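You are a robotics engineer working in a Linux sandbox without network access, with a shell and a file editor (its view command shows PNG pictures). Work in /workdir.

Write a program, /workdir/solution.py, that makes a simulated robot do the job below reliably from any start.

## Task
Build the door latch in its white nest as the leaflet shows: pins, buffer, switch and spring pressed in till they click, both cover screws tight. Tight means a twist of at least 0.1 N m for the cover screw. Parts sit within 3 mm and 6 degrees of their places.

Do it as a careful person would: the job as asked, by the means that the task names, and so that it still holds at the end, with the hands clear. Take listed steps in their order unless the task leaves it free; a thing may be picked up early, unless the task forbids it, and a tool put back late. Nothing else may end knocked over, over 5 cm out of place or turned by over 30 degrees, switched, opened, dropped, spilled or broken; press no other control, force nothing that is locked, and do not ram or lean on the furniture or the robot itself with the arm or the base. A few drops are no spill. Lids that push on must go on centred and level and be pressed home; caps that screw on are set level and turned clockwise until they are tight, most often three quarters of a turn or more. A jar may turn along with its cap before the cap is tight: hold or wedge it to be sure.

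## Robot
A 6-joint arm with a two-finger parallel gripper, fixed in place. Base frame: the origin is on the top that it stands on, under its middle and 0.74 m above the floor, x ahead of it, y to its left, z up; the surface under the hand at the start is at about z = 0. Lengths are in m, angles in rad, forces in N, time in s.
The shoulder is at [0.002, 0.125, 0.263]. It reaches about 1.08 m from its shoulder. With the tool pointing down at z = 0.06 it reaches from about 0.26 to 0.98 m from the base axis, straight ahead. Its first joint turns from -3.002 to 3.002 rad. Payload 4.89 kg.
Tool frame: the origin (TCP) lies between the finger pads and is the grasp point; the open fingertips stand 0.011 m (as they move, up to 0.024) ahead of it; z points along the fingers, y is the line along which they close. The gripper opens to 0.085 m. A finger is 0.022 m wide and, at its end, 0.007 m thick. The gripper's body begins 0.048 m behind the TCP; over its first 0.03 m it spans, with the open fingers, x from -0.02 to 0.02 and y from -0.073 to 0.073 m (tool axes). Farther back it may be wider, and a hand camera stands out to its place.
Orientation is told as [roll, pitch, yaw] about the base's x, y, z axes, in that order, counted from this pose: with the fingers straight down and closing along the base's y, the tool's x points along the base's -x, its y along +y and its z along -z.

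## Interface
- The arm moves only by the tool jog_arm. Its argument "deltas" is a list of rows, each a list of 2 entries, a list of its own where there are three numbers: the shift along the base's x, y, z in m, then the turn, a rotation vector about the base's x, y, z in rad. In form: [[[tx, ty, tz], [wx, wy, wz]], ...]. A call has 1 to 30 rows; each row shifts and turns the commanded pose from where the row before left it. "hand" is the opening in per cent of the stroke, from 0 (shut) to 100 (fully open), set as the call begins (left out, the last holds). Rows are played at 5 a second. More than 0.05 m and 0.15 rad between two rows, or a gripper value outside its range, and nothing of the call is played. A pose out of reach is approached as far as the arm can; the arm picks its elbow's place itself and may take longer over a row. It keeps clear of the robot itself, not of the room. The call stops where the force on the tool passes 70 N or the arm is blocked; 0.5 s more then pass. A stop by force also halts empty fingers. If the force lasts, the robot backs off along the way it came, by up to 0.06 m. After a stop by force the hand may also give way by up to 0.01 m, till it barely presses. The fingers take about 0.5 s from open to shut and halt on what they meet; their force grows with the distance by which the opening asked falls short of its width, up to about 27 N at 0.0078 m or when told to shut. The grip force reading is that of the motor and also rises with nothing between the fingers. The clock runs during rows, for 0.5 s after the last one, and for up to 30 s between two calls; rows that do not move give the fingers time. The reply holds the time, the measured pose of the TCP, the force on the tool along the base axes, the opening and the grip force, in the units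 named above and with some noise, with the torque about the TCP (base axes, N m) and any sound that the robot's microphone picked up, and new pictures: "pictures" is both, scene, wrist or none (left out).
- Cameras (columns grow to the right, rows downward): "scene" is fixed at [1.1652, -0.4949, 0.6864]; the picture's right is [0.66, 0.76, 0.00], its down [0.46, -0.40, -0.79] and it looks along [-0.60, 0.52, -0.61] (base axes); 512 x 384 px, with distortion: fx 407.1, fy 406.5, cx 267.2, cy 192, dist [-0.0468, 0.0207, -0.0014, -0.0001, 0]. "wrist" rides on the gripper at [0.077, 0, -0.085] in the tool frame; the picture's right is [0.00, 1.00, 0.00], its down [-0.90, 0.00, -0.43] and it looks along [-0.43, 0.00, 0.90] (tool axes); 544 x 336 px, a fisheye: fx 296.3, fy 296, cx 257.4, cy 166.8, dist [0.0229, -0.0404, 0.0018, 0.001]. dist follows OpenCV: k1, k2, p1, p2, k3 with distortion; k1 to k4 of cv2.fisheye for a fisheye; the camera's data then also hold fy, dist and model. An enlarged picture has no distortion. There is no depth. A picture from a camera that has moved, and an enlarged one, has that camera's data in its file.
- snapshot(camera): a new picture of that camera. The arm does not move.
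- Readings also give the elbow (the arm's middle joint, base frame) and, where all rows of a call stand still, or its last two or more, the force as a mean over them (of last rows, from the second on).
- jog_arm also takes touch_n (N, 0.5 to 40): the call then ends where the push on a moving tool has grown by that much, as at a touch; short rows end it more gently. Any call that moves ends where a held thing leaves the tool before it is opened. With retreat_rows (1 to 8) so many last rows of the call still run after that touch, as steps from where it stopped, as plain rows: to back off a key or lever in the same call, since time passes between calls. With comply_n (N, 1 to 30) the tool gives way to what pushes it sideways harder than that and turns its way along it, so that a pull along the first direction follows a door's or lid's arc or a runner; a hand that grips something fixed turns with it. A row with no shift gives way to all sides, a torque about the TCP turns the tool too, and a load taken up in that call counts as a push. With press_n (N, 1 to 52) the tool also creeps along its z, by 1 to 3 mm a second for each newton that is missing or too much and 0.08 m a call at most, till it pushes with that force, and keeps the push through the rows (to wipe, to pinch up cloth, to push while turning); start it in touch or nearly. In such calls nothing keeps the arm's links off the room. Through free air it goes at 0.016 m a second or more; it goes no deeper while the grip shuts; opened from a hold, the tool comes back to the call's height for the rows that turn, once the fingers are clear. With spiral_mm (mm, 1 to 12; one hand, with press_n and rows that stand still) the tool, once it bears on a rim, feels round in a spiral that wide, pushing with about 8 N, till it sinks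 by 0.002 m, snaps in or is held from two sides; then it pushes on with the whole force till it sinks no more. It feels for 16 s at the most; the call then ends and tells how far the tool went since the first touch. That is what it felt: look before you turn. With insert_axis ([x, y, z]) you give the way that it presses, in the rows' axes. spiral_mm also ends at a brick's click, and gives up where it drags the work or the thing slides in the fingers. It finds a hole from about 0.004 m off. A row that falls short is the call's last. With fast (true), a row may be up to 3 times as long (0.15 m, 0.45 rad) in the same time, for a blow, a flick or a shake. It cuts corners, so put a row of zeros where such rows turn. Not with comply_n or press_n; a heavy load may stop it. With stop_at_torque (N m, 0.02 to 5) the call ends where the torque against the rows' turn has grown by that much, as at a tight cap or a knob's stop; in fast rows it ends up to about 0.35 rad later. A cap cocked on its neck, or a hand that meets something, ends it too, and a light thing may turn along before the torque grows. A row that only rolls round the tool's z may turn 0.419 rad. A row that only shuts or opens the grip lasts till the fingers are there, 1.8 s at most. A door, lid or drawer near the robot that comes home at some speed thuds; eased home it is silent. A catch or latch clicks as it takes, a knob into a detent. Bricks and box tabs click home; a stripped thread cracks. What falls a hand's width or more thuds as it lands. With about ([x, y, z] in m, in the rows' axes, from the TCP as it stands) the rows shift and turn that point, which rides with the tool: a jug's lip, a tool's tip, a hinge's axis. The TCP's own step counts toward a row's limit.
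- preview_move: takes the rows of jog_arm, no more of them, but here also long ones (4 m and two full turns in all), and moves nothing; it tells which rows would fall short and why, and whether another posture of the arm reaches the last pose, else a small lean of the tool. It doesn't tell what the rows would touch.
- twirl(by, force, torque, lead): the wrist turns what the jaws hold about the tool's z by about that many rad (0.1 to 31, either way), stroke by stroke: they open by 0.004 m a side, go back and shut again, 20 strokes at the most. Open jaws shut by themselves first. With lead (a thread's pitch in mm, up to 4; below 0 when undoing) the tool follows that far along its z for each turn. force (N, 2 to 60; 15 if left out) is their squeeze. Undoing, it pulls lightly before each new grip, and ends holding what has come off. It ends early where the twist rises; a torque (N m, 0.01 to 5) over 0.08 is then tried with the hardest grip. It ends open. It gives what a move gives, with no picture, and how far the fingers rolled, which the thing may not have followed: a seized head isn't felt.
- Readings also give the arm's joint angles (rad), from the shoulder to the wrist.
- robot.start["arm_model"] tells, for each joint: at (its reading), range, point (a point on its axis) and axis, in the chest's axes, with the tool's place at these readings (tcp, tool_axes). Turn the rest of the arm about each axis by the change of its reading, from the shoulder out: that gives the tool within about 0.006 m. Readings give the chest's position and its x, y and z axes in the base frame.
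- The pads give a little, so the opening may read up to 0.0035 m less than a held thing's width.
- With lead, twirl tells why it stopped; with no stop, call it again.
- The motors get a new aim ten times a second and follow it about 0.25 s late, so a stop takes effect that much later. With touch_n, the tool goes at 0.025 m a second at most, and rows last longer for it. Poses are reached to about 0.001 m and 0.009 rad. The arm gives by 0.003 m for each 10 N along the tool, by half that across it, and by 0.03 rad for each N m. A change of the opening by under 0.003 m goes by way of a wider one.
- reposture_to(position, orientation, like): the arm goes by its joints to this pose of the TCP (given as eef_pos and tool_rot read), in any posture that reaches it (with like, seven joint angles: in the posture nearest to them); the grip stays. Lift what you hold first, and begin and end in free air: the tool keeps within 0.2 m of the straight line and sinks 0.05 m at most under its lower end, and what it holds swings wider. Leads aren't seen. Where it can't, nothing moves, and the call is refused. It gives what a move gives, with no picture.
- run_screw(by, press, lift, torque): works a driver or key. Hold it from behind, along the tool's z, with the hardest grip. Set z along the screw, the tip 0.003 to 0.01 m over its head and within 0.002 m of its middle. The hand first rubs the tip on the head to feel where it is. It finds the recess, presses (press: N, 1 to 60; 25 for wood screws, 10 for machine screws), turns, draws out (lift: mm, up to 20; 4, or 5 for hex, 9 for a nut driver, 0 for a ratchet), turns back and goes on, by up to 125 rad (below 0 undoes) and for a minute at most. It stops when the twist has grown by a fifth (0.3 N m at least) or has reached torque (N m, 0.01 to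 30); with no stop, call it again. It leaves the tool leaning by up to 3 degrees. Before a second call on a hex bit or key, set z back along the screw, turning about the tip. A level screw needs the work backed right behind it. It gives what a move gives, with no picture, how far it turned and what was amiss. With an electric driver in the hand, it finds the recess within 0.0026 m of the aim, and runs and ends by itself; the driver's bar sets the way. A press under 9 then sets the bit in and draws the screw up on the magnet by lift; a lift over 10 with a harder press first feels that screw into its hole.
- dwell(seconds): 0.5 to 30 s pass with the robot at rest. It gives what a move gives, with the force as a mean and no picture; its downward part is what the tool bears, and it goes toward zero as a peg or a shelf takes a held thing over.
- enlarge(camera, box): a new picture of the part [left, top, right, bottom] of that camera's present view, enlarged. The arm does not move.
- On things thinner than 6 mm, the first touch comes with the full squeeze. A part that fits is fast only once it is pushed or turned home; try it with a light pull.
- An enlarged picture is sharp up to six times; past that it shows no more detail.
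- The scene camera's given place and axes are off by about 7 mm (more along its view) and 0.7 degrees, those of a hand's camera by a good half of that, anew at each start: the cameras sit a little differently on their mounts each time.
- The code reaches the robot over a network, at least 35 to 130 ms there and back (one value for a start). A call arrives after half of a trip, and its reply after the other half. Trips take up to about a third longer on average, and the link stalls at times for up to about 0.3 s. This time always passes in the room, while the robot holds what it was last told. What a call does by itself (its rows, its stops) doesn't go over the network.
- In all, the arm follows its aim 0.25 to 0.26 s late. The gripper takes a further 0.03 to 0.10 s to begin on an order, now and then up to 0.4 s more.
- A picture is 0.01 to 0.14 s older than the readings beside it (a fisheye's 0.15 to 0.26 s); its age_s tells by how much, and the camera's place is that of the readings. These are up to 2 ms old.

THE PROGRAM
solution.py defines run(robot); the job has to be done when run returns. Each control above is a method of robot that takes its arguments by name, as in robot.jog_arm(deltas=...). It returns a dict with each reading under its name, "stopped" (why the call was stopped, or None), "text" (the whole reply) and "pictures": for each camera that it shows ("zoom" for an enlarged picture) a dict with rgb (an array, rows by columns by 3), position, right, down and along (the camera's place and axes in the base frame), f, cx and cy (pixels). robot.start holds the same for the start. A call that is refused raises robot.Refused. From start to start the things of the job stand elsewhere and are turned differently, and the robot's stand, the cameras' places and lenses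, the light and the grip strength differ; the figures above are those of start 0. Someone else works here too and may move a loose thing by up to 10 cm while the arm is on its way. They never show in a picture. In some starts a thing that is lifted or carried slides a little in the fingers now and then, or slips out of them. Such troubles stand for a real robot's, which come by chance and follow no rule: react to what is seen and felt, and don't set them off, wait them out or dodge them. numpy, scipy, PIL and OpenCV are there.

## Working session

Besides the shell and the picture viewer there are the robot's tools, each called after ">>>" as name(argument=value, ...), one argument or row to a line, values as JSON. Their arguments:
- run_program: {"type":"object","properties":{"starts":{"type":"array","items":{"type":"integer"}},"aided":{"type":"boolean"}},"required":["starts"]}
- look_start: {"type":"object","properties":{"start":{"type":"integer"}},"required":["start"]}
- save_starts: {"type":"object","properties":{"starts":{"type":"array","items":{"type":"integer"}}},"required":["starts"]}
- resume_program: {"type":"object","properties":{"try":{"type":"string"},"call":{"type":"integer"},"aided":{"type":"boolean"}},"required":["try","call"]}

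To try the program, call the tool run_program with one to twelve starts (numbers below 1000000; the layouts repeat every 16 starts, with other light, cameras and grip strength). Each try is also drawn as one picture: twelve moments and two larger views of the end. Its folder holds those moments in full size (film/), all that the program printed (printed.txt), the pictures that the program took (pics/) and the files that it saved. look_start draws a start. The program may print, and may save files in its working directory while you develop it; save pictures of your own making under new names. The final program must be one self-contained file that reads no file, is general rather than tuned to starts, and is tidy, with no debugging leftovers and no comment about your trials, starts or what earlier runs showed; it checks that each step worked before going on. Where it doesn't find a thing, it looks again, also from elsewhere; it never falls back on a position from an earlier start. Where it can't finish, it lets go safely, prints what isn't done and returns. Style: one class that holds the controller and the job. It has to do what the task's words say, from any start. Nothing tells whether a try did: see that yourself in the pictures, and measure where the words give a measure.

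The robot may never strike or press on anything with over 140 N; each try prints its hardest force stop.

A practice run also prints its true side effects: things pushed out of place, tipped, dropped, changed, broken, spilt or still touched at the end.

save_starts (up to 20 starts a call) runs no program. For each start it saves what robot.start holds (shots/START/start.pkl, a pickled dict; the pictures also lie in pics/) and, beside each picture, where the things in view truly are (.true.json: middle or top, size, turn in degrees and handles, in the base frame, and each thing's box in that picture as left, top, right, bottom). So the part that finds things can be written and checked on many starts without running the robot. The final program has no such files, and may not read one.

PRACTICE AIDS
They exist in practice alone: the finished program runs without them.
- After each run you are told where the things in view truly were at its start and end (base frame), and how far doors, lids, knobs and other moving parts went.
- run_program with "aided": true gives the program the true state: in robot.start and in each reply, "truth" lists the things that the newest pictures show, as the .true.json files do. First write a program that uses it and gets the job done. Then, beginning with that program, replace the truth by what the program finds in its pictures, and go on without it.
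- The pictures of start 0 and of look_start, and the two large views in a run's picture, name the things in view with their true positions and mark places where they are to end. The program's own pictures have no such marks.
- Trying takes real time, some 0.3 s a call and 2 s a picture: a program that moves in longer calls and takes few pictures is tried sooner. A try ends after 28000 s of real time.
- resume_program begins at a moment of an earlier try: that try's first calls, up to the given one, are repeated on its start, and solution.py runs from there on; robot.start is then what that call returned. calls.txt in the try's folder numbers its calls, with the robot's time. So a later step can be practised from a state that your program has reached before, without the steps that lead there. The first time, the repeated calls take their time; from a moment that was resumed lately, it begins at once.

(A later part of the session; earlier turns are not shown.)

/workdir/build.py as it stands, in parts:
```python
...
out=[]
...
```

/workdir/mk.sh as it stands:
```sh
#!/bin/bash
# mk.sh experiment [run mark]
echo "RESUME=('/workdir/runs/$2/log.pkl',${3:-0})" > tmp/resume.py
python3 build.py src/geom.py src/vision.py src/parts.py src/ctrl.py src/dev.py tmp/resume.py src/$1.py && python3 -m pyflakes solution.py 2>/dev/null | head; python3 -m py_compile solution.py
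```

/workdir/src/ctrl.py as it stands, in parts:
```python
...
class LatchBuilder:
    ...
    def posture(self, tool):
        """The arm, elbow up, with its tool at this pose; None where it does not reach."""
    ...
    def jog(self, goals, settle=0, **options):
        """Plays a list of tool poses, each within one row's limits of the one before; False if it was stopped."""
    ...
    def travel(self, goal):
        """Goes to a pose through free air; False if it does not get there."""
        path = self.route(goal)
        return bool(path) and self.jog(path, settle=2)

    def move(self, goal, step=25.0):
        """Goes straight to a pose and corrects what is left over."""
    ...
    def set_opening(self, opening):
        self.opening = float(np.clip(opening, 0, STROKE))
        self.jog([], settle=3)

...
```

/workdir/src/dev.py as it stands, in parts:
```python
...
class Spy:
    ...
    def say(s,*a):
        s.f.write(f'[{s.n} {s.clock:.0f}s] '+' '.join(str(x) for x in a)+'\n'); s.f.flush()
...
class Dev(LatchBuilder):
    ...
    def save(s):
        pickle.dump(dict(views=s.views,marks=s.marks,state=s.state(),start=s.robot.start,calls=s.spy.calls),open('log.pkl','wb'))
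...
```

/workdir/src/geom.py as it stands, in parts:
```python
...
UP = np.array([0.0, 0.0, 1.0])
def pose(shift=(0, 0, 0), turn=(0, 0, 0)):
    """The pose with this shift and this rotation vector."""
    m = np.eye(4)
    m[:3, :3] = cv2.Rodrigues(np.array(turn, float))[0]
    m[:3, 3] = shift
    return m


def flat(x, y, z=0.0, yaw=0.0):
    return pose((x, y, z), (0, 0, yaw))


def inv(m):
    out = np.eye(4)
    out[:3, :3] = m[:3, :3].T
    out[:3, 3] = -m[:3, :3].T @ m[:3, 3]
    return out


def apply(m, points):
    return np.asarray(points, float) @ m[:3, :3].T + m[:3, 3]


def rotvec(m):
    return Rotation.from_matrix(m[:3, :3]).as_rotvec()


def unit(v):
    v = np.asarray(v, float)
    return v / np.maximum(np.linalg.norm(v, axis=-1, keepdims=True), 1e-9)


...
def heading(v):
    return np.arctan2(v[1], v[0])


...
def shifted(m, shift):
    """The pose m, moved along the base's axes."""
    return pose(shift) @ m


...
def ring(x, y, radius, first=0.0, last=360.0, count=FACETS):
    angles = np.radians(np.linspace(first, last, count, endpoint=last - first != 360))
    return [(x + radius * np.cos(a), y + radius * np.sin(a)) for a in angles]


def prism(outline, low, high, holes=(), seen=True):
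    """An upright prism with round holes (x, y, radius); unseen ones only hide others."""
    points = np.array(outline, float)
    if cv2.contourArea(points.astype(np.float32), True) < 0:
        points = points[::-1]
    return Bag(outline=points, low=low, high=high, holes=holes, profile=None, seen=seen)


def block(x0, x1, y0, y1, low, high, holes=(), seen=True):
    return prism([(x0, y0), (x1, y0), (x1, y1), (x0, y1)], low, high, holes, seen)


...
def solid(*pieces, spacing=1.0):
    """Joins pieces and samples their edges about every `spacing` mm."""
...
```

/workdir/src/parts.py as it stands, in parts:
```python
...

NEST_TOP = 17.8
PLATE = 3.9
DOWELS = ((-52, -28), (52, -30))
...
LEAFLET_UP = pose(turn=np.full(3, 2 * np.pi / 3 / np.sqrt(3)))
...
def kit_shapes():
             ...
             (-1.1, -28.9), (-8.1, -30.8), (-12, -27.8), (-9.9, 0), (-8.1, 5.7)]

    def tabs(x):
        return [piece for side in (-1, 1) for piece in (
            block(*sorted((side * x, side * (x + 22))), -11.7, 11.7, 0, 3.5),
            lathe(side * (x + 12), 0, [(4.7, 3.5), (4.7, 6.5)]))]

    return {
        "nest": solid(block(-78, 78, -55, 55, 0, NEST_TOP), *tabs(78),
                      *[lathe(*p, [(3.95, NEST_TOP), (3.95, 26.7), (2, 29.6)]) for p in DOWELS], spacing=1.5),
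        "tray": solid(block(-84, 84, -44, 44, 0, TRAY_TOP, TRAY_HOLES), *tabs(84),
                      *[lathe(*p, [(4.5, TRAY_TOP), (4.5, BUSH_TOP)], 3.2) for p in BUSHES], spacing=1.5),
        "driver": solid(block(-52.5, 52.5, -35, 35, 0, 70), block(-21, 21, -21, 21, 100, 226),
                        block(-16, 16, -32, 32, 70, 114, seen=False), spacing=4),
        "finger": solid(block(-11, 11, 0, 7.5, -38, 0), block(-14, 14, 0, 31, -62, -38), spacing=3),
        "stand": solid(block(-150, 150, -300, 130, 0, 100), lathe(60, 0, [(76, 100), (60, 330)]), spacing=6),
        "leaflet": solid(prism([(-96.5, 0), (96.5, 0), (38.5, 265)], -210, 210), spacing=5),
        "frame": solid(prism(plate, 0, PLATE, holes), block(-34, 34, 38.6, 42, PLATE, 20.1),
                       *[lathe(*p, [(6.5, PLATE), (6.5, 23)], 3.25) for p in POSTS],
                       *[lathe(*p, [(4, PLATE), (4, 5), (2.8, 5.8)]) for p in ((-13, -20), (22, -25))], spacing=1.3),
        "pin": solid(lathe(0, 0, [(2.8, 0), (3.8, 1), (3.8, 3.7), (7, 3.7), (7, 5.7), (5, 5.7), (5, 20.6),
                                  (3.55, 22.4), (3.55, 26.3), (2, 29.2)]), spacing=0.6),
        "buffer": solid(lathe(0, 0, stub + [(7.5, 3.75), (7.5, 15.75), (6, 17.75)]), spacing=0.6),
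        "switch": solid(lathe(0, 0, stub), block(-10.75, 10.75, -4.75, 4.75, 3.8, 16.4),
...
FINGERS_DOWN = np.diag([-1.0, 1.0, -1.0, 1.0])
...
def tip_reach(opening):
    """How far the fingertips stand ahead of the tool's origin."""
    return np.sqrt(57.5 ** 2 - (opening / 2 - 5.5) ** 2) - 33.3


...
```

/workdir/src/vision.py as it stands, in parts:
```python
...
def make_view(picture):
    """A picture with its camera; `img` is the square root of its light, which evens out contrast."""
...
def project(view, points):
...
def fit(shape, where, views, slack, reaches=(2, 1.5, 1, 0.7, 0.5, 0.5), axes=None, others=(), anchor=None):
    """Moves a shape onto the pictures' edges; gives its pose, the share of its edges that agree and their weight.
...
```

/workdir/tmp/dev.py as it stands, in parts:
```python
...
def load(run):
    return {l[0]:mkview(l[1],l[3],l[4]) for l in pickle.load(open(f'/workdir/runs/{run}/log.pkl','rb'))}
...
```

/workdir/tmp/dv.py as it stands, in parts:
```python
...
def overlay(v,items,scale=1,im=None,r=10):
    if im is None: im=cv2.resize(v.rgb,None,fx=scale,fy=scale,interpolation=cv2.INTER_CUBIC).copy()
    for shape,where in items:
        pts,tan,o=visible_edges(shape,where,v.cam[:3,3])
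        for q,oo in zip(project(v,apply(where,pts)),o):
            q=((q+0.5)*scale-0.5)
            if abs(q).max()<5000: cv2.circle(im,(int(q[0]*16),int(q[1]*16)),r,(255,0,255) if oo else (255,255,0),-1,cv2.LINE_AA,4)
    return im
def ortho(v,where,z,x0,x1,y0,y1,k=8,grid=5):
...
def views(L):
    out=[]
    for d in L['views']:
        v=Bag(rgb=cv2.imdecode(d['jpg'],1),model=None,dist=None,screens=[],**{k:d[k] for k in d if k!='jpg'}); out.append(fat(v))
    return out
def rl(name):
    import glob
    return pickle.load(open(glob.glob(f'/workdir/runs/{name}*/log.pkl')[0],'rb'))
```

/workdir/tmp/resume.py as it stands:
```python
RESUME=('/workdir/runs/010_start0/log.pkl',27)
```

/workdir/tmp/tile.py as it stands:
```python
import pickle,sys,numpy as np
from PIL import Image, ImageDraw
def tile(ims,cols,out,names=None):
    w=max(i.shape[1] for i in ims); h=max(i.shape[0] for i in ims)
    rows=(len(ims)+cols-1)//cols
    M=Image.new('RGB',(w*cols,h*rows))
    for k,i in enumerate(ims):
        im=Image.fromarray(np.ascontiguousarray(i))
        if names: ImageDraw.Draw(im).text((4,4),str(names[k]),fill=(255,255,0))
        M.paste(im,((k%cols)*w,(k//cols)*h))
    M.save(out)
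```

```bash
cd /workdir && cat runs/011_start0/trace.txt | grep -v '^\[.*found' | cut -c1-230; tail -2 runs/011_start0/calls.txt
```

```text
[30 58s] plan (np.float64(0.3), '0.00 40.30 32.07 /0.0 180.0 0.0;', 12.4) 0.3
[42 77s] hold 4.2 23.6 [ 0.3  0.6 -4. ] -0.07 0.09 -0.55 /-0.8 -0.0 -0.3; 0.29 0.56 -0.03 /0.8 -0.0 0.3; 0.44
[47 86s] hover True 4.2 0.19 0.43 -0.09 /0.6 -0.4 -0.3; 0.61
[50 90s] MARK above frame real 39 cpu 3
[50 90s] before 0.68 0.72 12.77 /0.2 -0.1 -0.2; [ 0.5 -0.6 -4.4]
[51 91s]     jog_arm {'touch_n': 5} | stopped in row 5: the force on the tool changed by as much as was asked; the commanded pose now lies on the row's line, as far along as the tool got F [-0.9, -1.3, -3.3] w 0.0042
[51 91s] touch -0.32 0.34 7.94 /-0.3 -0.1 -0.2; [-1.4 -0.7  1.1]
[56 96s] placed 0.46 -0.01 0.01 /-0.0 -0.0 0.0; 0.55
[56 96s] MARK frame real 45 cpu 3
[60 107s] plan (np.float64(0.4), '0.00 0.00 33.20 /0.0 180.0 0.0;', 19) 0.1
[72 124s] hold 10.1 26.8 [-0.5  0.5 -0.7] 1.04 0.47 0.05 /0.6 -3.1 0.0; 0.75 0.12 0.00 /-0.6 -3.1 -0.0; 0.64
[77 132s] hover True 10.1 0.33 -0.05 -0.03 /-0.2 -0.7 0.0; 0.68
[77 132s] frame off 0.13 -0.21 0.00 /-0.0 -0.0 0.0; 0.37
[80 135s] MARK above pin real 82 cpu 6
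[80 135s] before 0.11 0.33 5.43 /0.1 -0.2 -0.0; [ 0.3 -0.7 -1.5]
[81 136s]     jog_arm {'touch_n': 5} | stopped in row 2: the force on the tool changed by as much as was asked; the commanded pose now lies on the row's line, as far along as the tool got F [-0.2, -1.5, 0.5] w 0.0101
[81 136s] touch -0.01 0.27 5.33 /0.2 0.1 -0.1; [-0.5 -0.8  2. ]
[82 137s] press 0.08 0.32 5.23 /0.2 0.1 -0.1; [-0.6  0.9  3.5] 10.1
[83 138s] press 1.07 0.38 2.83 /0.2 -0.1 -0.1; [ 0.1 -2.   3.8] 10.1
[84 140s]     jog_arm {} | heard: snap F [1.3, -1.9, 2.5] w 0.0101
[84 140s] press 0.70 0.59 1.83 /0.1 -0.1 -0.0; [ 1.  -1.2  4. ] 10.1
[85 141s] press 0.67 0.47 1.83 /0.0 -0.2 0.1; [ 0.3 -1.7  7.4] 10.1
[86 142s] press 0.64 0.54 1.83 /0.1 -0.1 0.1; [-1.8 -1.7 12.5] 10.1
[87 143s] press 0.64 0.54 1.83 /0.1 -0.1 0.1; [-2.5 -1.7 14.9] 10.1
[88 144s] press 0.70 0.59 1.33 /0.1 -0.1 -0.0; [-2.8 -1.5 18.6] 10.1
[89 145s] press 0.88 0.29 -0.27 /0.1 0.1 -0.0; [-4.9  0.4 19.2] 10.1
[90 146s] eased 0.78 0.26 -0.27 /0.0 0.1 0.0; [ 2.  -1.9  3.9]
[95 152s] placed 0.44 0.56 0.01 /-0.0 0.0 -0.4; 0.89
[95 152s] MARK pin real 105 cpu 6
[99 159s] plan (np.float64(0.2), '0.00 0.00 33.20 /0.0 180.0 0.0;', 19) 0.1
[111 177s] hold 9.799999999999999 27.2 [ 0.2 -0.9  0.1] -0.41 0.48 0.00 /0.8 -0.7 -0.0; 0.82 0.01 0.00 /-0.8 -0.7 0.0; 0.63
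[116 183s] hover True 9.799999999999999 -0.12 -0.01 -0.00 /-0.1 0.3 0.1; 0.66
[116 183s] frame off 0.59 0.42 0.00 /0.0 -0.0 0.0; 0.45
[119 187s] MARK above pin real 138 cpu 8
[119 187s] before -0.21 -0.62 5.73 /-0.2 -0.0 0.3; [-0.1 -0.7 -0.6]
[120 188s]     jog_arm {'touch_n': 5} | stopped in row 3: the force on the tool changed by as much as was asked; the commanded pose now lies on the row's line, as far along as the tool got F [0.0, -0.5, -0.3] w 0.0098
[120 188s] touch -0.11 -0.46 4.43 /-0.0 -0.0 0.3; [0.1 0.2 0.3]
[121 189s] press -0.01 -0.26 3.43 /-0.0 -0.0 0.3; [-0.2  1.8  0.7] 9.799999999999999
[122 190s] press -0.51 -0.56 2.73 /-0.0 -0.0 0.3; [-0.2  1.3  3.8] 9.799999999999999
[123 191s]     jog_arm {} | heard: snap F [0.0, 2.0, 3.3] w 0.0098
[123 191s] press -0.11 -0.02 1.63 /-0.2 -0.0 0.3; [0.1 2.7 3.9] 9.799999999999999
[124 192s] press 0.03 -0.12 1.53 /-0.2 0.1 0.3; [-4.3  2.3  9.4] 9.799999999999999
[125 194s] press 0.09 -0.12 1.53 /-0.2 -0.0 0.3; [-2.9  1.6 10.7] 9.799999999999999
[126 195s] press 0.09 -0.12 1.53 /-0.2 -0.0 0.3; [-3.6  1.7 16.4] 9.799999999999999
[127 196s] press 0.09 0.01 1.34 /0.2 -0.0 0.4; [-2.3  3.8 19.2] 9.799999999999999
[128 197s] press 0.09 -0.19 0.14 /0.2 -0.0 0.3; [-3.1  4.1 18. ] 9.799999999999999
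[129 198s] eased 0.09 -0.19 0.14 /0.2 -0.0 0.4; [-0.9  2.7  8.1]
[134 203s] placed 0.54 -0.04 0.01 /-0.0 0.0 -0.3; 0.87
[134 203s] MARK pin real 164 cpu 8
[138 211s] plan (np.float64(0.6), '0.00 0.00 30.67 /0.0 180.0 0.0;', 24) 0.2
[150 230s] hold 15.4 26.7 [ 0.3  0.1 -0.5] -0.29 0.72 0.02 /0.6 0.1 -0.0; 0.24 0.40 -0.01 /-0.6 0.1 0.0; 0.81
[155 236s] hover True 15.4 -0.05 -0.08 0.00 /-0.4 0.2 -0.0; 0.9
[155 236s] frame off -0.13 0.51 0.00 /0.0 -0.0 0.0; 0.79
[158 240s] MARK above buffer real 201 cpu 10
[158 240s] before 0.15 0.34 4.37 /0.1 0.1 -0.2; [0.1 0.3 0.4]
[159 241s]     jog_arm {'touch_n': 5} | stopped in row 3: the force on the tool changed by as much as was asked; the commanded pose now lies on the row's line, as far along as the tool got F [0.2, 0.8, 0.0] w 0.0154
[159 241s] touch 0.20 0.25 4.07 /0.1 0.1 -0.2; [ 0.1  0.5 -0.4]
[160 242s] press 0.06 0.29 3.87 /0.1 0.1 -0.2; [-1.2 -1.   1.7] 15.4
[161 243s]     jog_arm {} | heard: snap F [-1.1, -0.8, -0.8] w 0.0149
[161 243s] press -0.01 0.82 1.07 /0.1 0.1 -0.1; [-1.2 -1.1 -1.2] 14.9
[162 244s] press 0.07 0.74 1.07 /0.1 0.1 -0.2; [-0.8  0.2  2.6] 14.9
[163 245s] press 0.07 0.74 1.07 /0.1 0.1 -0.2; [-2.8  0.1  8.4] 14.9
[164 246s] press -0.07 -0.03 1.17 /0.1 0.1 -0.2; [-4.6 -0.2 12.9] 14.9
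[165 248s] press -0.13 -0.03 1.17 /0.1 0.2 -0.2; [-4.9 -0.7 15.4] 14.9
[166 249s] press -0.04 -0.05 1.17 /-0.0 0.2 -0.2; [-6.4 -0.5 17.7] 14.9
[167 250s] press -0.04 -0.05 1.07 /-0.0 0.2 -0.2; [-8.2 -0.8 22.8] 14.9
[168 251s] eased -0.04 -0.05 1.07 /-0.0 0.2 -0.2; [-3.  -0.5  6.3]
[173 256s] placed 0.98 -0.31 0.01 /-0.0 0.0 -1.0; 0.91
[173 256s] MARK buffer real 228 cpu 10
[177 266s] plan (np.float64(4.3), '1.00 -3.50 34.93 /0.0 180.0 0.0;', 25.5) 0.1
[190 290s] hold 16.400000000000002 27.0 [ 0.2 -0.4  0.7] -0.33 -0.03 0.06 /-0.8 0.7 0.1; -0.07 0.49 0.01 /0.8 0.7 -0.1; 0.94
[195 299s] hover True 16.400000000000002 0.19 0.03 -0.00 /0.5 -0.3 0.0; 0.94
[195 299s] frame off 0.67 0.21 -0.00 /-0.0 0.0 -0.1; 0.65
[198 302s] MARK above switch real 276 cpu 14
[198 302s] before 0.28 0.43 6.63 /0.3 -0.0 -0.1; [-1.3  2.1  9.1]
[199 303s]     jog_arm {'touch_n': 5} | stopped in row 3: the force on the tool changed by as much as was asked; the commanded pose now lies on the row's line, as far along as the tool got F [-1.0, 0.2, 1.8] w 0.0164
[199 303s] touch 0.01 0.25 6.72 /0.1 0.3 -0.1; [ 0.3 -1.9 -7.3]
[200 304s] press 0.05 -0.02 6.71 /-0.1 -0.1 -0.1; [ 1.3 -0.1 -3.8] 16.400000000000002
[201 306s] press 0.07 -0.02 6.71 /-0.1 -0.0 0.0; [-1.2 -2.7 -1.6] 16.400000000000002
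[202 307s] press 0.07 0.09 6.62 /0.1 -0.0 0.0; [-2.9 -3.3  3.2] 16.400000000000002
[203 308s] press 0.14 0.06 6.62 /0.2 -0.1 0.0; [-1.9 -0.8  6.5] 16.400000000000002
[204 309s] press 0.11 0.16 6.53 /0.4 -0.1 0.0; [-3.2  0.3 11.3] 16.400000000000002
[205 310s] press 0.10 0.13 6.54 /0.5 -0.1 0.1; [-4.6 -0.9 14. ] 16.400000000000002
[206 311s] press 0.10 0.20 6.45 /0.6 -0.1 0.1; [-5.8 -0.7 19.2] 16.400000000000002
[207 312s] press 0.10 0.23 6.45 /0.7 -0.1 0.1; [-6.9 -0.6 21.6] 16.400000000000002
[208 314s] eased 0.14 0.12 6.53 /0.3 -0.1 0.1; [-3.6 -0.3  9. ]
[213 319s] placed 0.84 -0.32 0.00 /0.0 0.0 0.1; 0.75
[213 319s] MARK switch real 298 cpu 14
[218 332s] plan (np.float64(8.7), '4.12 0.00 37.34 /-0.0 -170.0 -0.0;', 20.6) 0.9
[230 350s] hold 12.1 26.4 [-0.9 -0.3 -0.2] 1.70 0.32 -0.33 /0.4 -3.3 -0.1; 0.57 0.08 0.45 /-0.4 -3.3 0.2; 0.79
[235 360s] hover True 12.1 0.14 0.07 0.12 /0.3 -0.9 -0.0; 0.8
[235 360s] frame off 0.35 -0.16 0.00 /0.0 -0.0 -0.1; 0.9
[238 363s] MARK above spring real 342 cpu 18
[238 363s] before 0.09 -0.11 5.61 /-0.3 -0.1 0.4; [3.1 1.1 2.8]
[239 364s]     jog_arm {'touch_n': 5} | stopped in row 3: the force on the tool changed by as much as was asked; the commanded pose now lies on the row's line, as far along as the tool got F [0.2, 0.3, 1.2] w 0.0121
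[239 364s] touch -0.08 -0.01 5.92 /-0.3 -0.0 0.4; [-2.9 -0.8 -1.6]
[240 365s] press -0.56 -0.01 5.95 /-0.0 0.3 -0.1; [-1.8 -2.7  1.6] 12.1
[241 366s] press -0.26 0.19 5.75 /-0.0 0.3 -0.1; [-1.1 -2.1  3.8] 12.1
[242 368s] press 0.59 -0.01 2.91 /0.1 -0.1 -0.1; [ 1.  -1.   2.7] 12.1
[243 369s] press 0.62 0.16 2.72 /0.1 -0.0 -0.1; [ 0.3 -1.2  6.2] 12.1
[244 370s] press 0.72 0.26 2.62 /0.1 -0.0 -0.1; [ 0.2 -1.7  8.2] 12.1
[245 371s] press 1.11 0.01 2.94 /-0.2 0.2 -0.1; [-3.6 -1.  10.7] 12.1
[246 372s] press 0.98 -0.35 2.72 /-0.3 0.0 -0.2; [-2.1 -0.6 14.8] 12.1
[247 373s] press 1.21 -0.29 2.74 /-0.3 0.2 -0.1; [-3.2 -1.6 18.3] 12.1
[248 374s] eased 1.01 -0.09 2.84 /-0.3 0.2 -0.1; [-1.8 -1.5  9.9]
[253 380s] placed 0.61 0.22 0.00 /0.0 -0.0 2.2; 0.91
[253 380s] MARK spring real 370 cpu 18
[255 383s] plan (np.float64(1.5), '0.00 0.00 34.59 /46.6 173.9 0.0;', 27) 0.2
[265 400s] hold 17.7 26.2 [-0.8  0.1 -1. ] -0.47 0.19 -0.03 /-0.3 0.6 0.1; 0.26 0.29 0.03 /0.6 0.4 -0.1; 0.7
[270 408s] hover True 17.7 0.05 0.02 0.01 /-0.2 0.3 0.1; 0.72
[270 408s] frame off 1.17 -0.76 0.00 /-0.0 -0.0 -0.0; 0.41
[273 411s] MARK above claw real 402 cpu 20
[273 411s] before -0.12 -0.20 24.09 /0.1 -0.4 -0.3; [ 0.5  0.2 -2.6]
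[274 415s]     jog_arm {'touch_n': 5} | stopped in row 14: the force on the tool changed by as much as was asked; the commanded pose now lies on the row's line, as far along as the tool got F [0.4, 0.2, 0.2] w 0.0177
[274 415s] touch -0.37 0.00 1.98 /-0.4 0.0 -0.3; [-0.1  0.   2.8]
[278 418s] placed 0.79 -0.23 0.01 /-0.0 0.0 0.1; 0.85
[278 418s] MARK claw real 413 cpu 20
[280 422s] plan (np.float64(9.9), '2.59 7.12 27.44 /98.4 -140.6 8.6;', 30.6) 1.8
[283 427s]     jog_arm {} | out of reach, approached as far as the arm can: row 1 (row 1: the arm would meet the robot's body; short by 0.015 m and 0.0 rad) F [0.0, 1.1, -0.2] w 0.0312
[286 431s] pick failed 31.2
285 429.6 s jog_arm
286 430.7 s jog_arm
```

```bash
cd /workdir/tmp && cat > v2.py <<'EOF'
from dv import *
L=rl('011_start0'); V=views(L); sh=kit_shapes()
for i,v in enumerate(V): print(i,v.n,v.tag,v.held and v.held[0],end=' | ')
print()
def show(T):
    for t in T: print('  ',{k:t[k] for k in t if k not in('box',)})
show(L['start']['truth']); print(); 
for v in V:
    if v.n in (56,95,213,253,278): print(v.n); show([t for t in v.truth if abs(t['centre'][0]-0.6)<0.07 and abs(t['centre'][1]-0.12)<0.05][:8])
EOF
python3 v2.py | cut -c1-900
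```

```text
0 30 frame None | 1 32 frame None | 2 42 frame frame | 3 47 frame frame | 4 56 frame None | 5 58 pin None | 6 60 pin None | 7 62 pin None | 8 72 pin pin | 9 77 pin pin | 10 95 pin None | 11 97 pin None | 12 99 pin None | 13 101 pin None | 14 111 pin pin | 15 116 pin pin | 16 134 pin None | 17 136 buffer None | 18 138 buffer None | 19 140 buffer None | 20 150 buffer buffer | 21 155 buffer buffer | 22 173 buffer None | 23 175 switch None | 24 177 switch None | 25 180 switch None | 26 190 switch switch | 27 195 switch switch | 28 213 switch None | 29 215 spring None | 30 218 spring None | 31 220 spring None | 32 230 spring spring | 33 235 spring spring | 34 253 spring None | 35 255 claw None | 36 257 claw None | 37 265 claw claw | 38 270 claw claw | 39 278 claw None | 40 280 pawl None | 41 282 pawl None | 
   {'name': 'latch frame', 'centre': [0.476, -0.043, 0.012], 'size': [0.13, 0.084, 0.023], 'yaw': -146.0, 'tilt': 0, 'foot_top_z': [0.0, 0.023]}
   {'name': 'latch claw', 'centre': [0.374, 0.119, 0.008], 'size': [0.055, 0.033, 0.016], 'yaw': -114.0, 'tilt': 0, 'foot_top_z': [0.0, 0.016]}
   {'name': 'latch pawl', 'centre': [0.218, 0.142, 0.008], 'size': [0.031, 0.056, 0.016], 'yaw': -61.0, 'tilt': 0, 'foot_top_z': [0.0, 0.016]}
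   {'name': 'release lever', 'centre': [0.397, 0.245, 0.01], 'size': [0.066, 0.041, 0.02], 'yaw': -101.0, 'tilt': 0, 'foot_top_z': [0.0, 0.02]}
   {'name': 'latch cover', 'centre': [0.527, 0.253, 0.009], 'size': [0.122, 0.054, 0.017], 'yaw': 18.0, 'tilt': 0, 'foot_top_z': [0.0, 0.017]}
   {'name': 'pivot pin', 'centre': [0.934, 0.172, 0.015], 'size': [0.014, 0.014, 0.029], 'yaw': 6.0, 'tilt': 0, 'foot_top_z': [0.0, 0.029]}
   {'name': 'pivot pin', 'centre': [0.642, 0.023, 0.015], 'size': [0.014, 0.014, 0.029], 'yaw': -117.0, 'tilt': 0, 'foot_top_z': [0.0, 0.029]}
   {'name': 'rubber buffer', 'centre': [0.77, 0.246, 0.009], 'size': [0.015, 0.015, 0.018], 'yaw': 79.0, 'tilt': 0, 'foot_top_z': [0.0, 0.018]}
   {'name': 'micro switch', 'centre': [0.629, -0.04, 0.008], 'size': [0.022, 0.017, 0.017], 'yaw': -151.0, 'tilt': 0, 'foot_top_z': [0.0, 0.017]}
   {'name': 'pawl spring', 'centre': [0.958, -0.068, 0.007], 'size': [0.027, 0.012, 0.016], 'yaw': -164.0, 'tilt': 11, 'foot_top_z': [-0.004, 0.017]}
   {'name': 'cover screw', 'centre': [0.918, 0.016, 0.008], 'size': [0.011, 0.011, 0.016], 'yaw': 108.0, 'tilt': 0, 'foot_top_z': [0.0, 0.016]}
   {'name': 'leaflet', 'centre': [0.64, 0.445, 0.133], 'size': [0.42, 0.193, 0.265], 'yaw': -5.0, 'tilt': 0, 'foot_top_z': [0.0, 0.265]}

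56
   {'name': 'latch frame', 'centre': [0.6, 0.12, 0.032], 'size': [0.13, 0.084, 0.023], 'yaw': 0.0, 'tilt': 0, 'foot_top_z': [0.02, 0.043]}
95
   {'name': 'latch frame', 'centre': [0.6, 0.12, 0.032], 'size': [0.13, 0.084, 0.023], 'yaw': 0.0, 'tilt': 0, 'foot_top_z': [0.02, 0.043]}
   {'name': 'pivot pin', 'centre': [0.574, 0.112, 0.035], 'size': [0.014, 0.014, 0.029], 'yaw': -98.0, 'tilt': 0, 'foot_top_z': [0.02, 0.05]}
213
   {'name': 'latch frame', 'centre': [0.6, 0.12, 0.032], 'size': [0.13, 0.084, 0.023], 'yaw': 0.0, 'tilt': 0, 'foot_top_z': [0.02, 0.043]}
   {'name': 'pivot pin', 'centre': [0.574, 0.112, 0.035], 'size': [0.014, 0.014, 0.029], 'yaw': -98.0, 'tilt': 0, 'foot_top_z': [0.02, 0.05]}
   {'name': 'pivot pin', 'centre': [0.628, 0.13, 0.035], 'size': [0.014, 0.014, 0.029], 'yaw': -99.0, 'tilt': 0, 'foot_top_z': [0.02, 0.05]}
   {'name': 'rubber buffer', 'centre': [0.6, 0.137, 0.029], 'size': [0.015, 0.015, 0.018], 'yaw': 126.0, 'tilt': 0, 'foot_top_z': [0.02, 0.038]}
   {'name': 'micro switch', 'centre': [0.572, 0.139, 0.03], 'size': [0.022, 0.017, 0.017], 'yaw': 0.0, 'tilt': 0, 'foot_top_z': [0.022, 0.038]}
253
   {'name': 'latch frame', 'centre': [0.6, 0.12, 0.032], 'size': [0.13, 0.084, 0.023], 'yaw': 0.0, 'tilt': 0, 'foot_top_z': [0.02, 0.043]}
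   {'name': 'pivot pin', 'centre': [0.574, 0.112, 0.035], 'size': [0.014, 0.014, 0.029], 'yaw': -98.0, 'tilt': 0, 'foot_top_z': [0.02, 0.05]}
   {'name': 'pivot pin', 'centre': [0.628, 0.13, 0.035], 'size': [0.014, 0.014, 0.029], 'yaw': -99.0, 'tilt': 0, 'foot_top_z': [0.02, 0.05]}
   {'name': 'rubber buffer', 'centre': [0.6, 0.137, 0.029], 'size': [0.015, 0.015, 0.018], 'yaw': 126.0, 'tilt': 0, 'foot_top_z': [0.02, 0.038]}
   {'name': 'micro switch', 'centre': [0.572, 0.139, 0.03], 'size': [0.022, 0.017, 0.017], 'yaw': 0.0, 'tilt': 0, 'foot_top_z': [0.022, 0.038]}
   {'name': 'pawl spring', 'centre': [0.642, 0.105, 0.029], 'size': [0.027, 0.012, 0.016], 'yaw': 2.0, 'tilt': 3, 'foot_top_z': [0.021, 0.038]}
278
   {'name': 'latch frame', 'centre': [0.6, 0.12, 0.032], 'size': [0.13, 0.084, 0.023], 'yaw': 0.0, 'tilt': 0, 'foot_top_z': [0.02, 0.043]}
   {'name': 'latch claw', 'centre': [0.587, 0.111, 0.034], 'size': [0.055, 0.033, 0.016], 'yaw': 0.0, 'tilt': 1, 'foot_top_z': [0.025, 0.043]}
   {'name': 'pivot pin', 'centre': [0.574, 0.112, 0.035], 'size': [0.014, 0.014, 0.029], 'yaw': -98.0, 'tilt': 0, 'foot_top_z': [0.02, 0.05]}
   {'name': 'pivot pin', 'centre': [0.628, 0.13, 0.035], 'size': [0.014, 0.014, 0.029], 'yaw': -99.0, 'tilt': 0, 'foot_top_z': [0.02, 0.05]}
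   {'name': 'rubber buffer', 'centre': [0.6, 0.137, 0.029], 'size': [0.015, 0.015, 0.018], 'yaw': 126.0, 'tilt': 0, 'foot_top_z': [0.02, 0.038]}
   {'name': 'micro switch', 'centre': [0.572, 0.139, 0.03], 'size': [0.022, 0.017, 0.017], 'yaw': 0.0, 'tilt': 0, 'foot_top_z': [0.022, 0.038]}
   {'name': 'pawl spring', 'centre': [0.642, 0.105, 0.029], 'size': [0.027, 0.012, 0.016], 'yaw': 2.0, 'tilt': 3, 'foot_top_z': [0.021, 0.038]}
```

```bash
cd /workdir/tmp && cat > v2.py <<'EOF'
from dv import *
L=rl('011_start0'); V=views(L); sh=kit_shapes()
tile([V[i].rgb for i in (2,3,4,9,27,33)],3,'a.png',[2,3,4,9,27,33])
EOF
python3 v2.py
```

```text
(no output)
```

View /workdir/tmp/a.png

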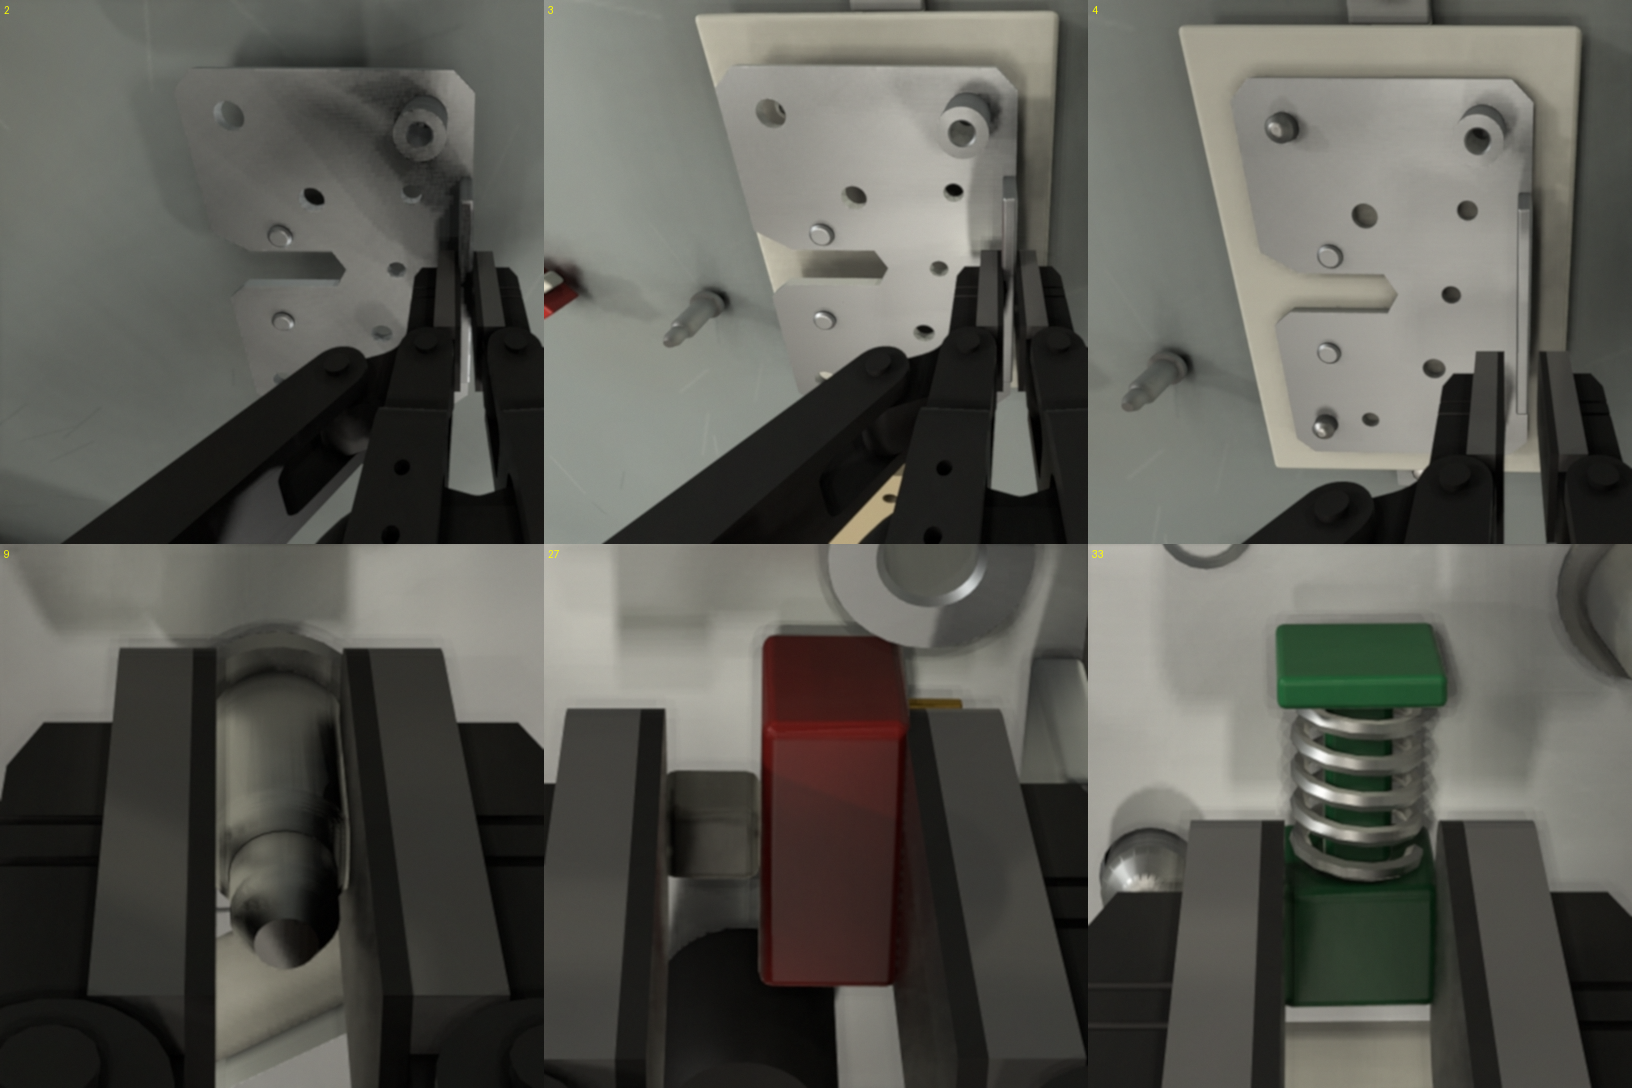

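```bash
cd /workdir && cat > src/x_b.py <<'EOF'
def run(robot):
    b=Dev(robot); say=b.say; out=[]
    try:
        sc=make_view(b.robot.start['pictures']['scene']); eye=sc.cam[:3,3]
        P=np.array([880,-240,430.]); d=unit(eye-P)
        for axis,openings in ((0,(10,25,85)),(1,(10,))):
            z=unit(-UP-(-UP@d)*d); T=pose(P); T[:3,2]=z
            if axis==0: T[:3,0]=-d; T[:3,1]=np.cross(z,-d)
            else: T[:3,1]=d; T[:3,0]=np.cross(d,z)
            say(b.posture(T) is not None, b.travel(T)); b.move(T)
            for o in openings:
                b.set_opening(o)
                uv=project(sc,apply(b.tool,(0,0,-25))); h=62 if o<50 else 85
                v=make_view(b.robot.enlarge(camera='scene',box=[int(uv[0]-h),int(uv[1]-h),int(uv[0]+h),int(uv[1]+h)])['pictures']['zoom'])
                out.append((v,b.tool.copy(),b.width))
        b.set_opening(0); N=b.fixed['nest'].where
        for p in ((0,0,20),(-30,-75,0),(235,-50,14)):
            T=N@flat(p[0],p[1],p[2]+tip_reach(0)+6)@FINGERS_DOWN
            b.travel(shifted(T,30*UP)); b.move(T)
            for k in range(8):
                b.jog([shifted(b.tool,-1.5*UP)],4); say(p,round(b.tool[2,3]-tip_reach(0),2),b.reply.get('mean force'),b.width)
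            b.move(shifted(T,30*UP))
    except Exception:
        say(traceback.format_exc())
    pickle.dump(out,open('side.pkl','wb')); b.save()
EOF
./mk.sh x_b 010_start0 27
```

```text
(no output)
```

>>> resume_program(
  try="010_start0",
  call=27,
)

```text
start 0: the program ran to its end; ended at 144 s after 61 calls; force stops 0; side effects: none; picture: runs/012_start0/film.png
truly, at the start (base frame, m): latch frame middle [0.476, -0.043, 0.012], turned -146.0 degrees; latch claw middle [0.374, 0.119, 0.008], turned -114.0 degrees; latch pawl middle [0.218, 0.142, 0.008], turned -61.0 degrees; release lever middle [0.397, 0.245, 0.01], turned -101.0 degrees; latch cover middle [0.527, 0.253, 0.009], turned 18.0 degrees; pivot pin middle [0.934, 0.172, 0.015], turned 6.0 degrees; pivot pin middle [0.642, 0.023, 0.015], turned -117.0 degrees; rubber buffer middle [0.77, 0.246, 0.009], turned 79.0 degrees; micro switch middle [0.629, -0.04, 0.008], turned -151.0 degrees; pawl spring middle [0.958, -0.068, 0.007], turned -164.0 degrees; cover screw middle [0.918, 0.016, 0.008], turned 108.0 degrees; leaflet middle [0.64, 0.445, 0.133], turned -5.0 degrees
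truly, at the end (base frame, m): latch frame middle [0.476, -0.043, 0.012], turned -146.0 degrees; latch claw middle [0.374, 0.119, 0.008], turned -114.0 degrees; latch pawl middle [0.218, 0.142, 0.008], turned -61.0 degrees; release lever middle [0.397, 0.245, 0.01], turned -101.0 degrees; latch cover middle [0.527, 0.253, 0.009], turned 18.0 degrees; pivot pin middle [0.934, 0.172, 0.015], turned 6.0 degrees; pivot pin middle [0.642, 0.023, 0.015], turned -117.0 degrees; rubber buffer middle [0.77, 0.246, 0.009], turned 79.0 degrees; micro switch middle [0.629, -0.04, 0.008], turned -151.0 degrees; pawl spring middle [0.958, -0.068, 0.007], turned -164.0 degrees; cover screw middle [0.918, 0.016, 0.008], turned 108.0 degrees; cover screw middle [0.718, 0.24, 0.008], turned 115.0 degrees; way bar (green end pushed in: it drives in; red: o middle [0.923, 0.263, 0.108], slid to 0.005 (shut -0.005, open 0.005); electric cross screwdriver shaft middle [0.924, 0.268, 0.055], turned to -0.0 degrees (shut 0.0, open 360.0); tool block middle [0.924, 0.268, 0.035], turned -16.0 degrees; electric cross screwdriver middle [0.924, 0.267, 0.159], turned -16.0 degrees
truly, parts that move: way bar (green end pushed in: it drives in; red: o slides from -5 (shut) to 5 (open) mm: 5 at the start, 5 to 5 on the way, 5 at the end; electric cross screwdriver shaft turns from 0 (shut) to 360 (open) degrees: -0 at the start, -0 to -0 on the way, -0 at the end
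```

```bash
cd /workdir/tmp && cat ../runs/012_start0/trace.txt | cut -c1-150; cat > v3.py <<'EOF'
from dv import *
out=pickle.load(open('/workdir/runs/012_start0/side.pkl','rb')); ims=[]
for i,(v,T,w) in enumerate(out):
    v.rgb=np.uint8(255*(v.rgb/255.)**0.55)
    F=np.eye(4)
    if i<3: F[:3,:3]=np.array([[0,1,0],[0,0,-1],[-1,0,0]]).T
    else: F[:3,:3]=np.array([[1,0,0],[0,0,-1],[0,1,0]]).T
    print(w,tip_reach(w))
    if i!=1: ims.append(ortho(v,T@F,0,-60,60,-40,70,k=5.5,grid=5) if i!=2 else ortho(v,T@F,0,-30,90,-40,70,k=5.5,grid=5))
tile(ims,3,'a.png')
EOF
python3 v3.py
```

```text
[29 58s] True True
[39 70s] True True
[48 85s] (0, 0, 20) 25.36 [0.0, 0.04, -0.17] 0.2
[49 86s] (0, 0, 20) 23.46 [0.16, -0.13, -0.01] 0.2
[50 88s] (0, 0, 20) 21.56 [0.13, 0.0, -0.02] 0.2
[51 90s] (0, 0, 20) 20.56 [0.1, 0.01, 0.06] 0.2
[52 91s] (0, 0, 20) 19.86 [0.76, -0.86, 2.44] 0.2
[53 93s] (0, 0, 20) 19.86 [-0.38, -0.49, 6.1] 0.2
[54 94s] (0, 0, 20) 19.86 [-0.05, 1.31, 10.45] 0.2
[55 96s] (0, 0, 20) 19.86 [-0.8, 1.62, 12.84] 0.2
[63 107s] (-30, -75, 0) 5.16 [0.14, 0.15, -0.01] 0.2
[64 108s] (-30, -75, 0) 3.66 [-0.18, 0.15, 0.03] 0.2
[65 110s] (-30, -75, 0) 1.56 [0.08, -0.03, -0.12] 0.2
[66 111s] (-30, -75, 0) 0.46 [0.17, 0.07, 0.22] 0.2
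[67 113s] (-30, -75, 0) -0.04 [-0.73, 0.18, 2.82] 0.2
[68 114s] (-30, -75, 0) -0.04 [-2.28, 0.29, 8.0] 0.2
[69 116s] (-30, -75, 0) -0.04 [-2.76, 0.22, 11.1] 0.2
[70 117s] (-30, -75, 0) -0.14 [-4.69, 0.59, 16.48] 0.2
[78 129s] (235, -50, 14) 18.96 [0.18, -0.14, -0.25] 0.2
[79 131s] (235, -50, 14) 17.16 [-0.14, 0.13, -0.2] 0.2
[80 132s] (235, -50, 14) 15.76 [0.1, -0.05, 0.02] 0.2
[81 134s] (235, -50, 14) 14.96 [0.07, -0.17, 0.01] 0.2
[82 135s] (235, -50, 14) 14.06 [-0.71, -0.04, 1.91] 0.2
[83 137s] (235, -50, 14) 14.06 [-1.35, -0.26, 4.72] 0.2
[84 138s] (235, -50, 14) 14.06 [-2.97, 0.11, 8.91] 0.2
[85 140s] (235, -50, 14) 14.06 [-4.39, 0.09, 11.05] 0.2
10.1 24.198239103471685
25.1 23.766167735357875
85.4 10.545296212934865
9.299999999999999 24.19371704803926
```

View /workdir/tmp/a.png

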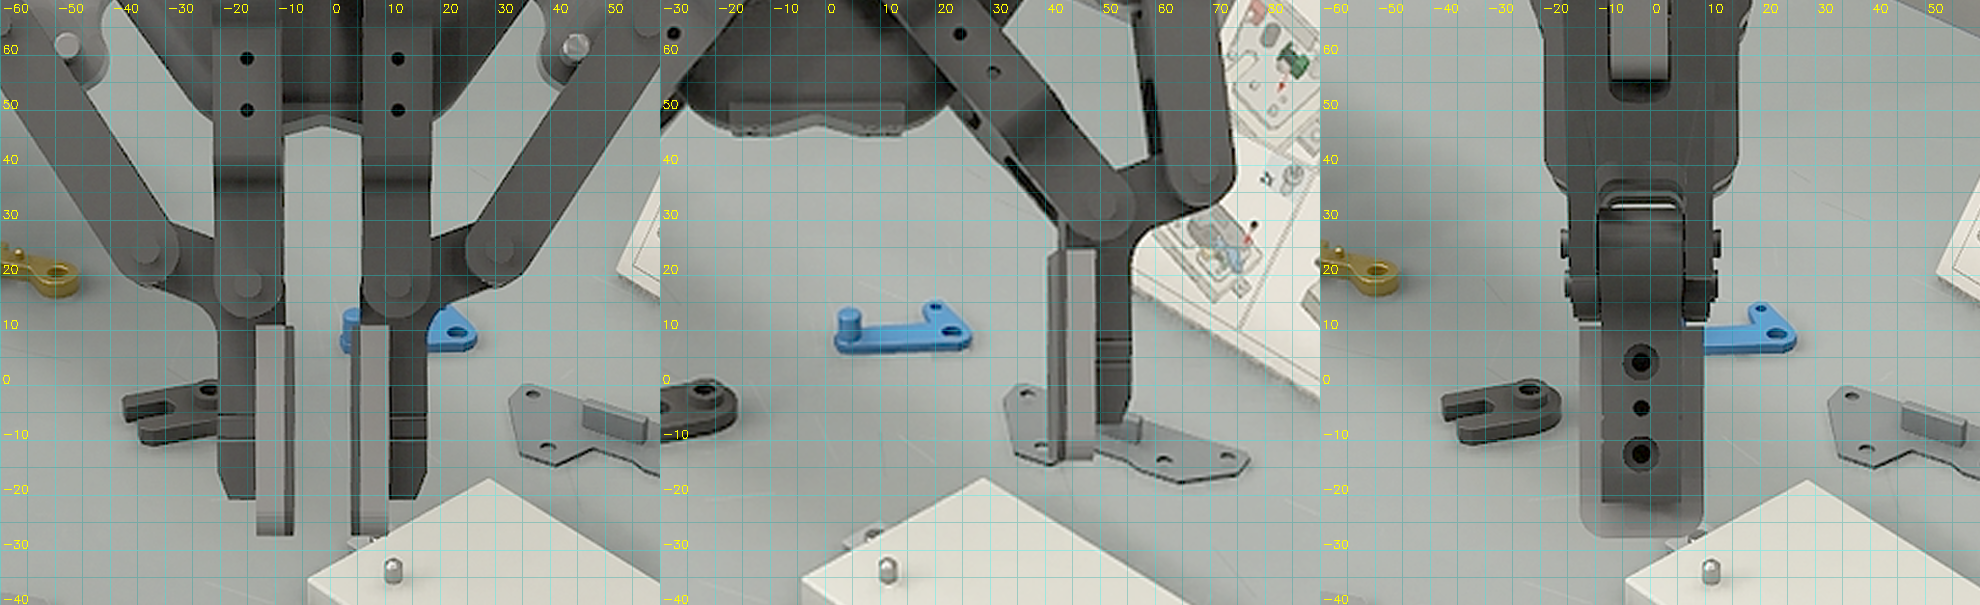

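```bash
cd /workdir && python3 - <<'EOF'
p='src/parts.py'; s=open(p).read()
s=s.replace("NEST_TOP = 17.8\n","NEST_TOP = 20\n")
s=s.replace("""solid(block(-78, 78, -55, 55, 0, NEST_TOP), *tabs(78),""","""solid(block(-78, 78, -55, 55, 0, 17.8), block(-75, 75, -52, 52, 0, NEST_TOP, seen=False), *tabs(78),""")
s=s.replace("""        "finger": solid(block(-11, 11, 0, 7.5, -38, 0), block(-14, 14, 0, 31, -62, -38), spacing=3),
""","""        "pad": solid(prism(pad, 0, 6.8)),
        "finger": solid(block(0, 6.8, -38, 0, -11, 11), prism(backing, -8, 8), prism(links, -18, 18), spacing=3),
""")
s=s.replace("""
    def tabs(x):""","""    pad = [(-11, -38), (11, -38)] + ring(7, -4, 4, 0, 90, 5) + ring(-7, -4, 4, 90, 180, 5)
    backing = [(0, -6), (12, -6), (14, -10), (14, -38), (18, -43), (31, -46), (62, -92), (0, -92)]
    links = [(0, -39), (13, -39), (14, -92), (0, -92)]

    def tabs(x):""")
open(p,'w').write(s)
EOF
cd tmp; cat > v2.py <<'EOF'
from dv import *
L=rl('011_start0'); V=views(L); sh=kit_shapes(); S=L['state']; N=S['fixed']['nest']
def fmt(m): return ' '.join(f'{x:.2f}' for x in m[:3,3])+' /'+' '.join(f'{x:.2f}' for x in np.degrees(rotvec(m)))+';'
def pads(w): return [flat(0,0,tip_reach(w),side)@flat(0,w/2)@pose(turn=(np.pi/2,0,0))@pose((0,0,-6.8)) for side in (0,np.pi)]
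def fingers(w): return [flat(0,0,tip_reach(w),side)@flat(0,w/2)@LEAFLET_UP for side in (0,np.pi)]
ims=[]
for i in (4,10,16,22,28,34,39):
    v=V[i]; v.screens=[(sh['finger'],v.tool@f) for f in fingers(v.width)]
    f=fit(sh['frame'],N@flat(0,0,20),[v],(2,2,0.01,1e-4,1e-4,0.02 if i==4 else 1e-4),(1.5,1,0.7,0.5,0.5))
    print(i,fmt(inv(N)@f.where),round(f.agreement,2), 'yaw',round(np.degrees(heading(v.tool[:3,0]))))
for i in (9,15,21,27,33,38):
    v=V[i]; v.screens=[]
    print(i,v.width,[fmt(inv(v.tool)@fit(sh['pad'],v.tool@p,[v],(2,2,0.01,1e-4,1e-4,1e-4),(1.5,1,0.7,0.5,0.5),v.tool).where@inv(p)) for p in pads(v.width)])
    if i in (9,27): ims.append(overlay(v,[(sh['pad'],v.tool@p) for p in pads(v.width)],r=16))
v=V[3]; ims.append(overlay(v,[(sh['finger'],v.tool@p) for p in fingers(v.width)],r=20))
tile(ims,3,'a.png')
EOF
python3 v2.py
```

```text
4 -0.18 0.32 20.00 /0.00 -0.00 -0.03; 0.74 yaw 180
10 -0.28 0.70 20.00 /0.00 0.00 -0.00; 0.76 yaw 150
16 -0.68 -0.18 20.00 /-0.00 0.00 0.00; 0.57 yaw -180
22 0.36 -0.53 20.00 /-0.00 0.00 -0.00; 0.71 yaw -120
28 -0.31 -0.12 20.00 /-0.00 -0.00 -0.00; 0.74 yaw -180
34 -0.51 0.06 20.00 /0.00 0.00 0.00; 0.68 yaw 180
39 -0.40 0.16 20.00 /0.00 -0.00 -0.00; 0.39 yaw 150
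9 10 ['0.30 -0.32 0.00 /-0.00 0.00 -0.00;', '0.47 -0.53 0.00 /0.00 0.00 0.00;']
15 10 ['0.34 -0.26 0.00 /-0.00 0.00 -0.00;', '0.49 0.71 -0.00 /-0.00 -0.00 -0.00;']
21 15 ['0.40 -0.26 0.00 /-0.00 0.00 -0.00;', '0.54 0.53 0.00 /0.00 0.00 0.00;']
27 16.5 ['-0.82 0.33 0.00 /0.00 -0.00 0.00;', '0.47 0.68 0.00 /0.00 0.00 0.00;']
33 11.6 ['0.42 -0.03 0.00 /0.00 0.00 -0.00;', '0.43 0.84 0.00 /0.00 0.00 0.00;']
38 18 ['0.43 -0.14 0.00 /-0.00 0.00 -0.00;', '0.59 0.44 -0.00 /-0.00 -0.00 -0.00;']
```

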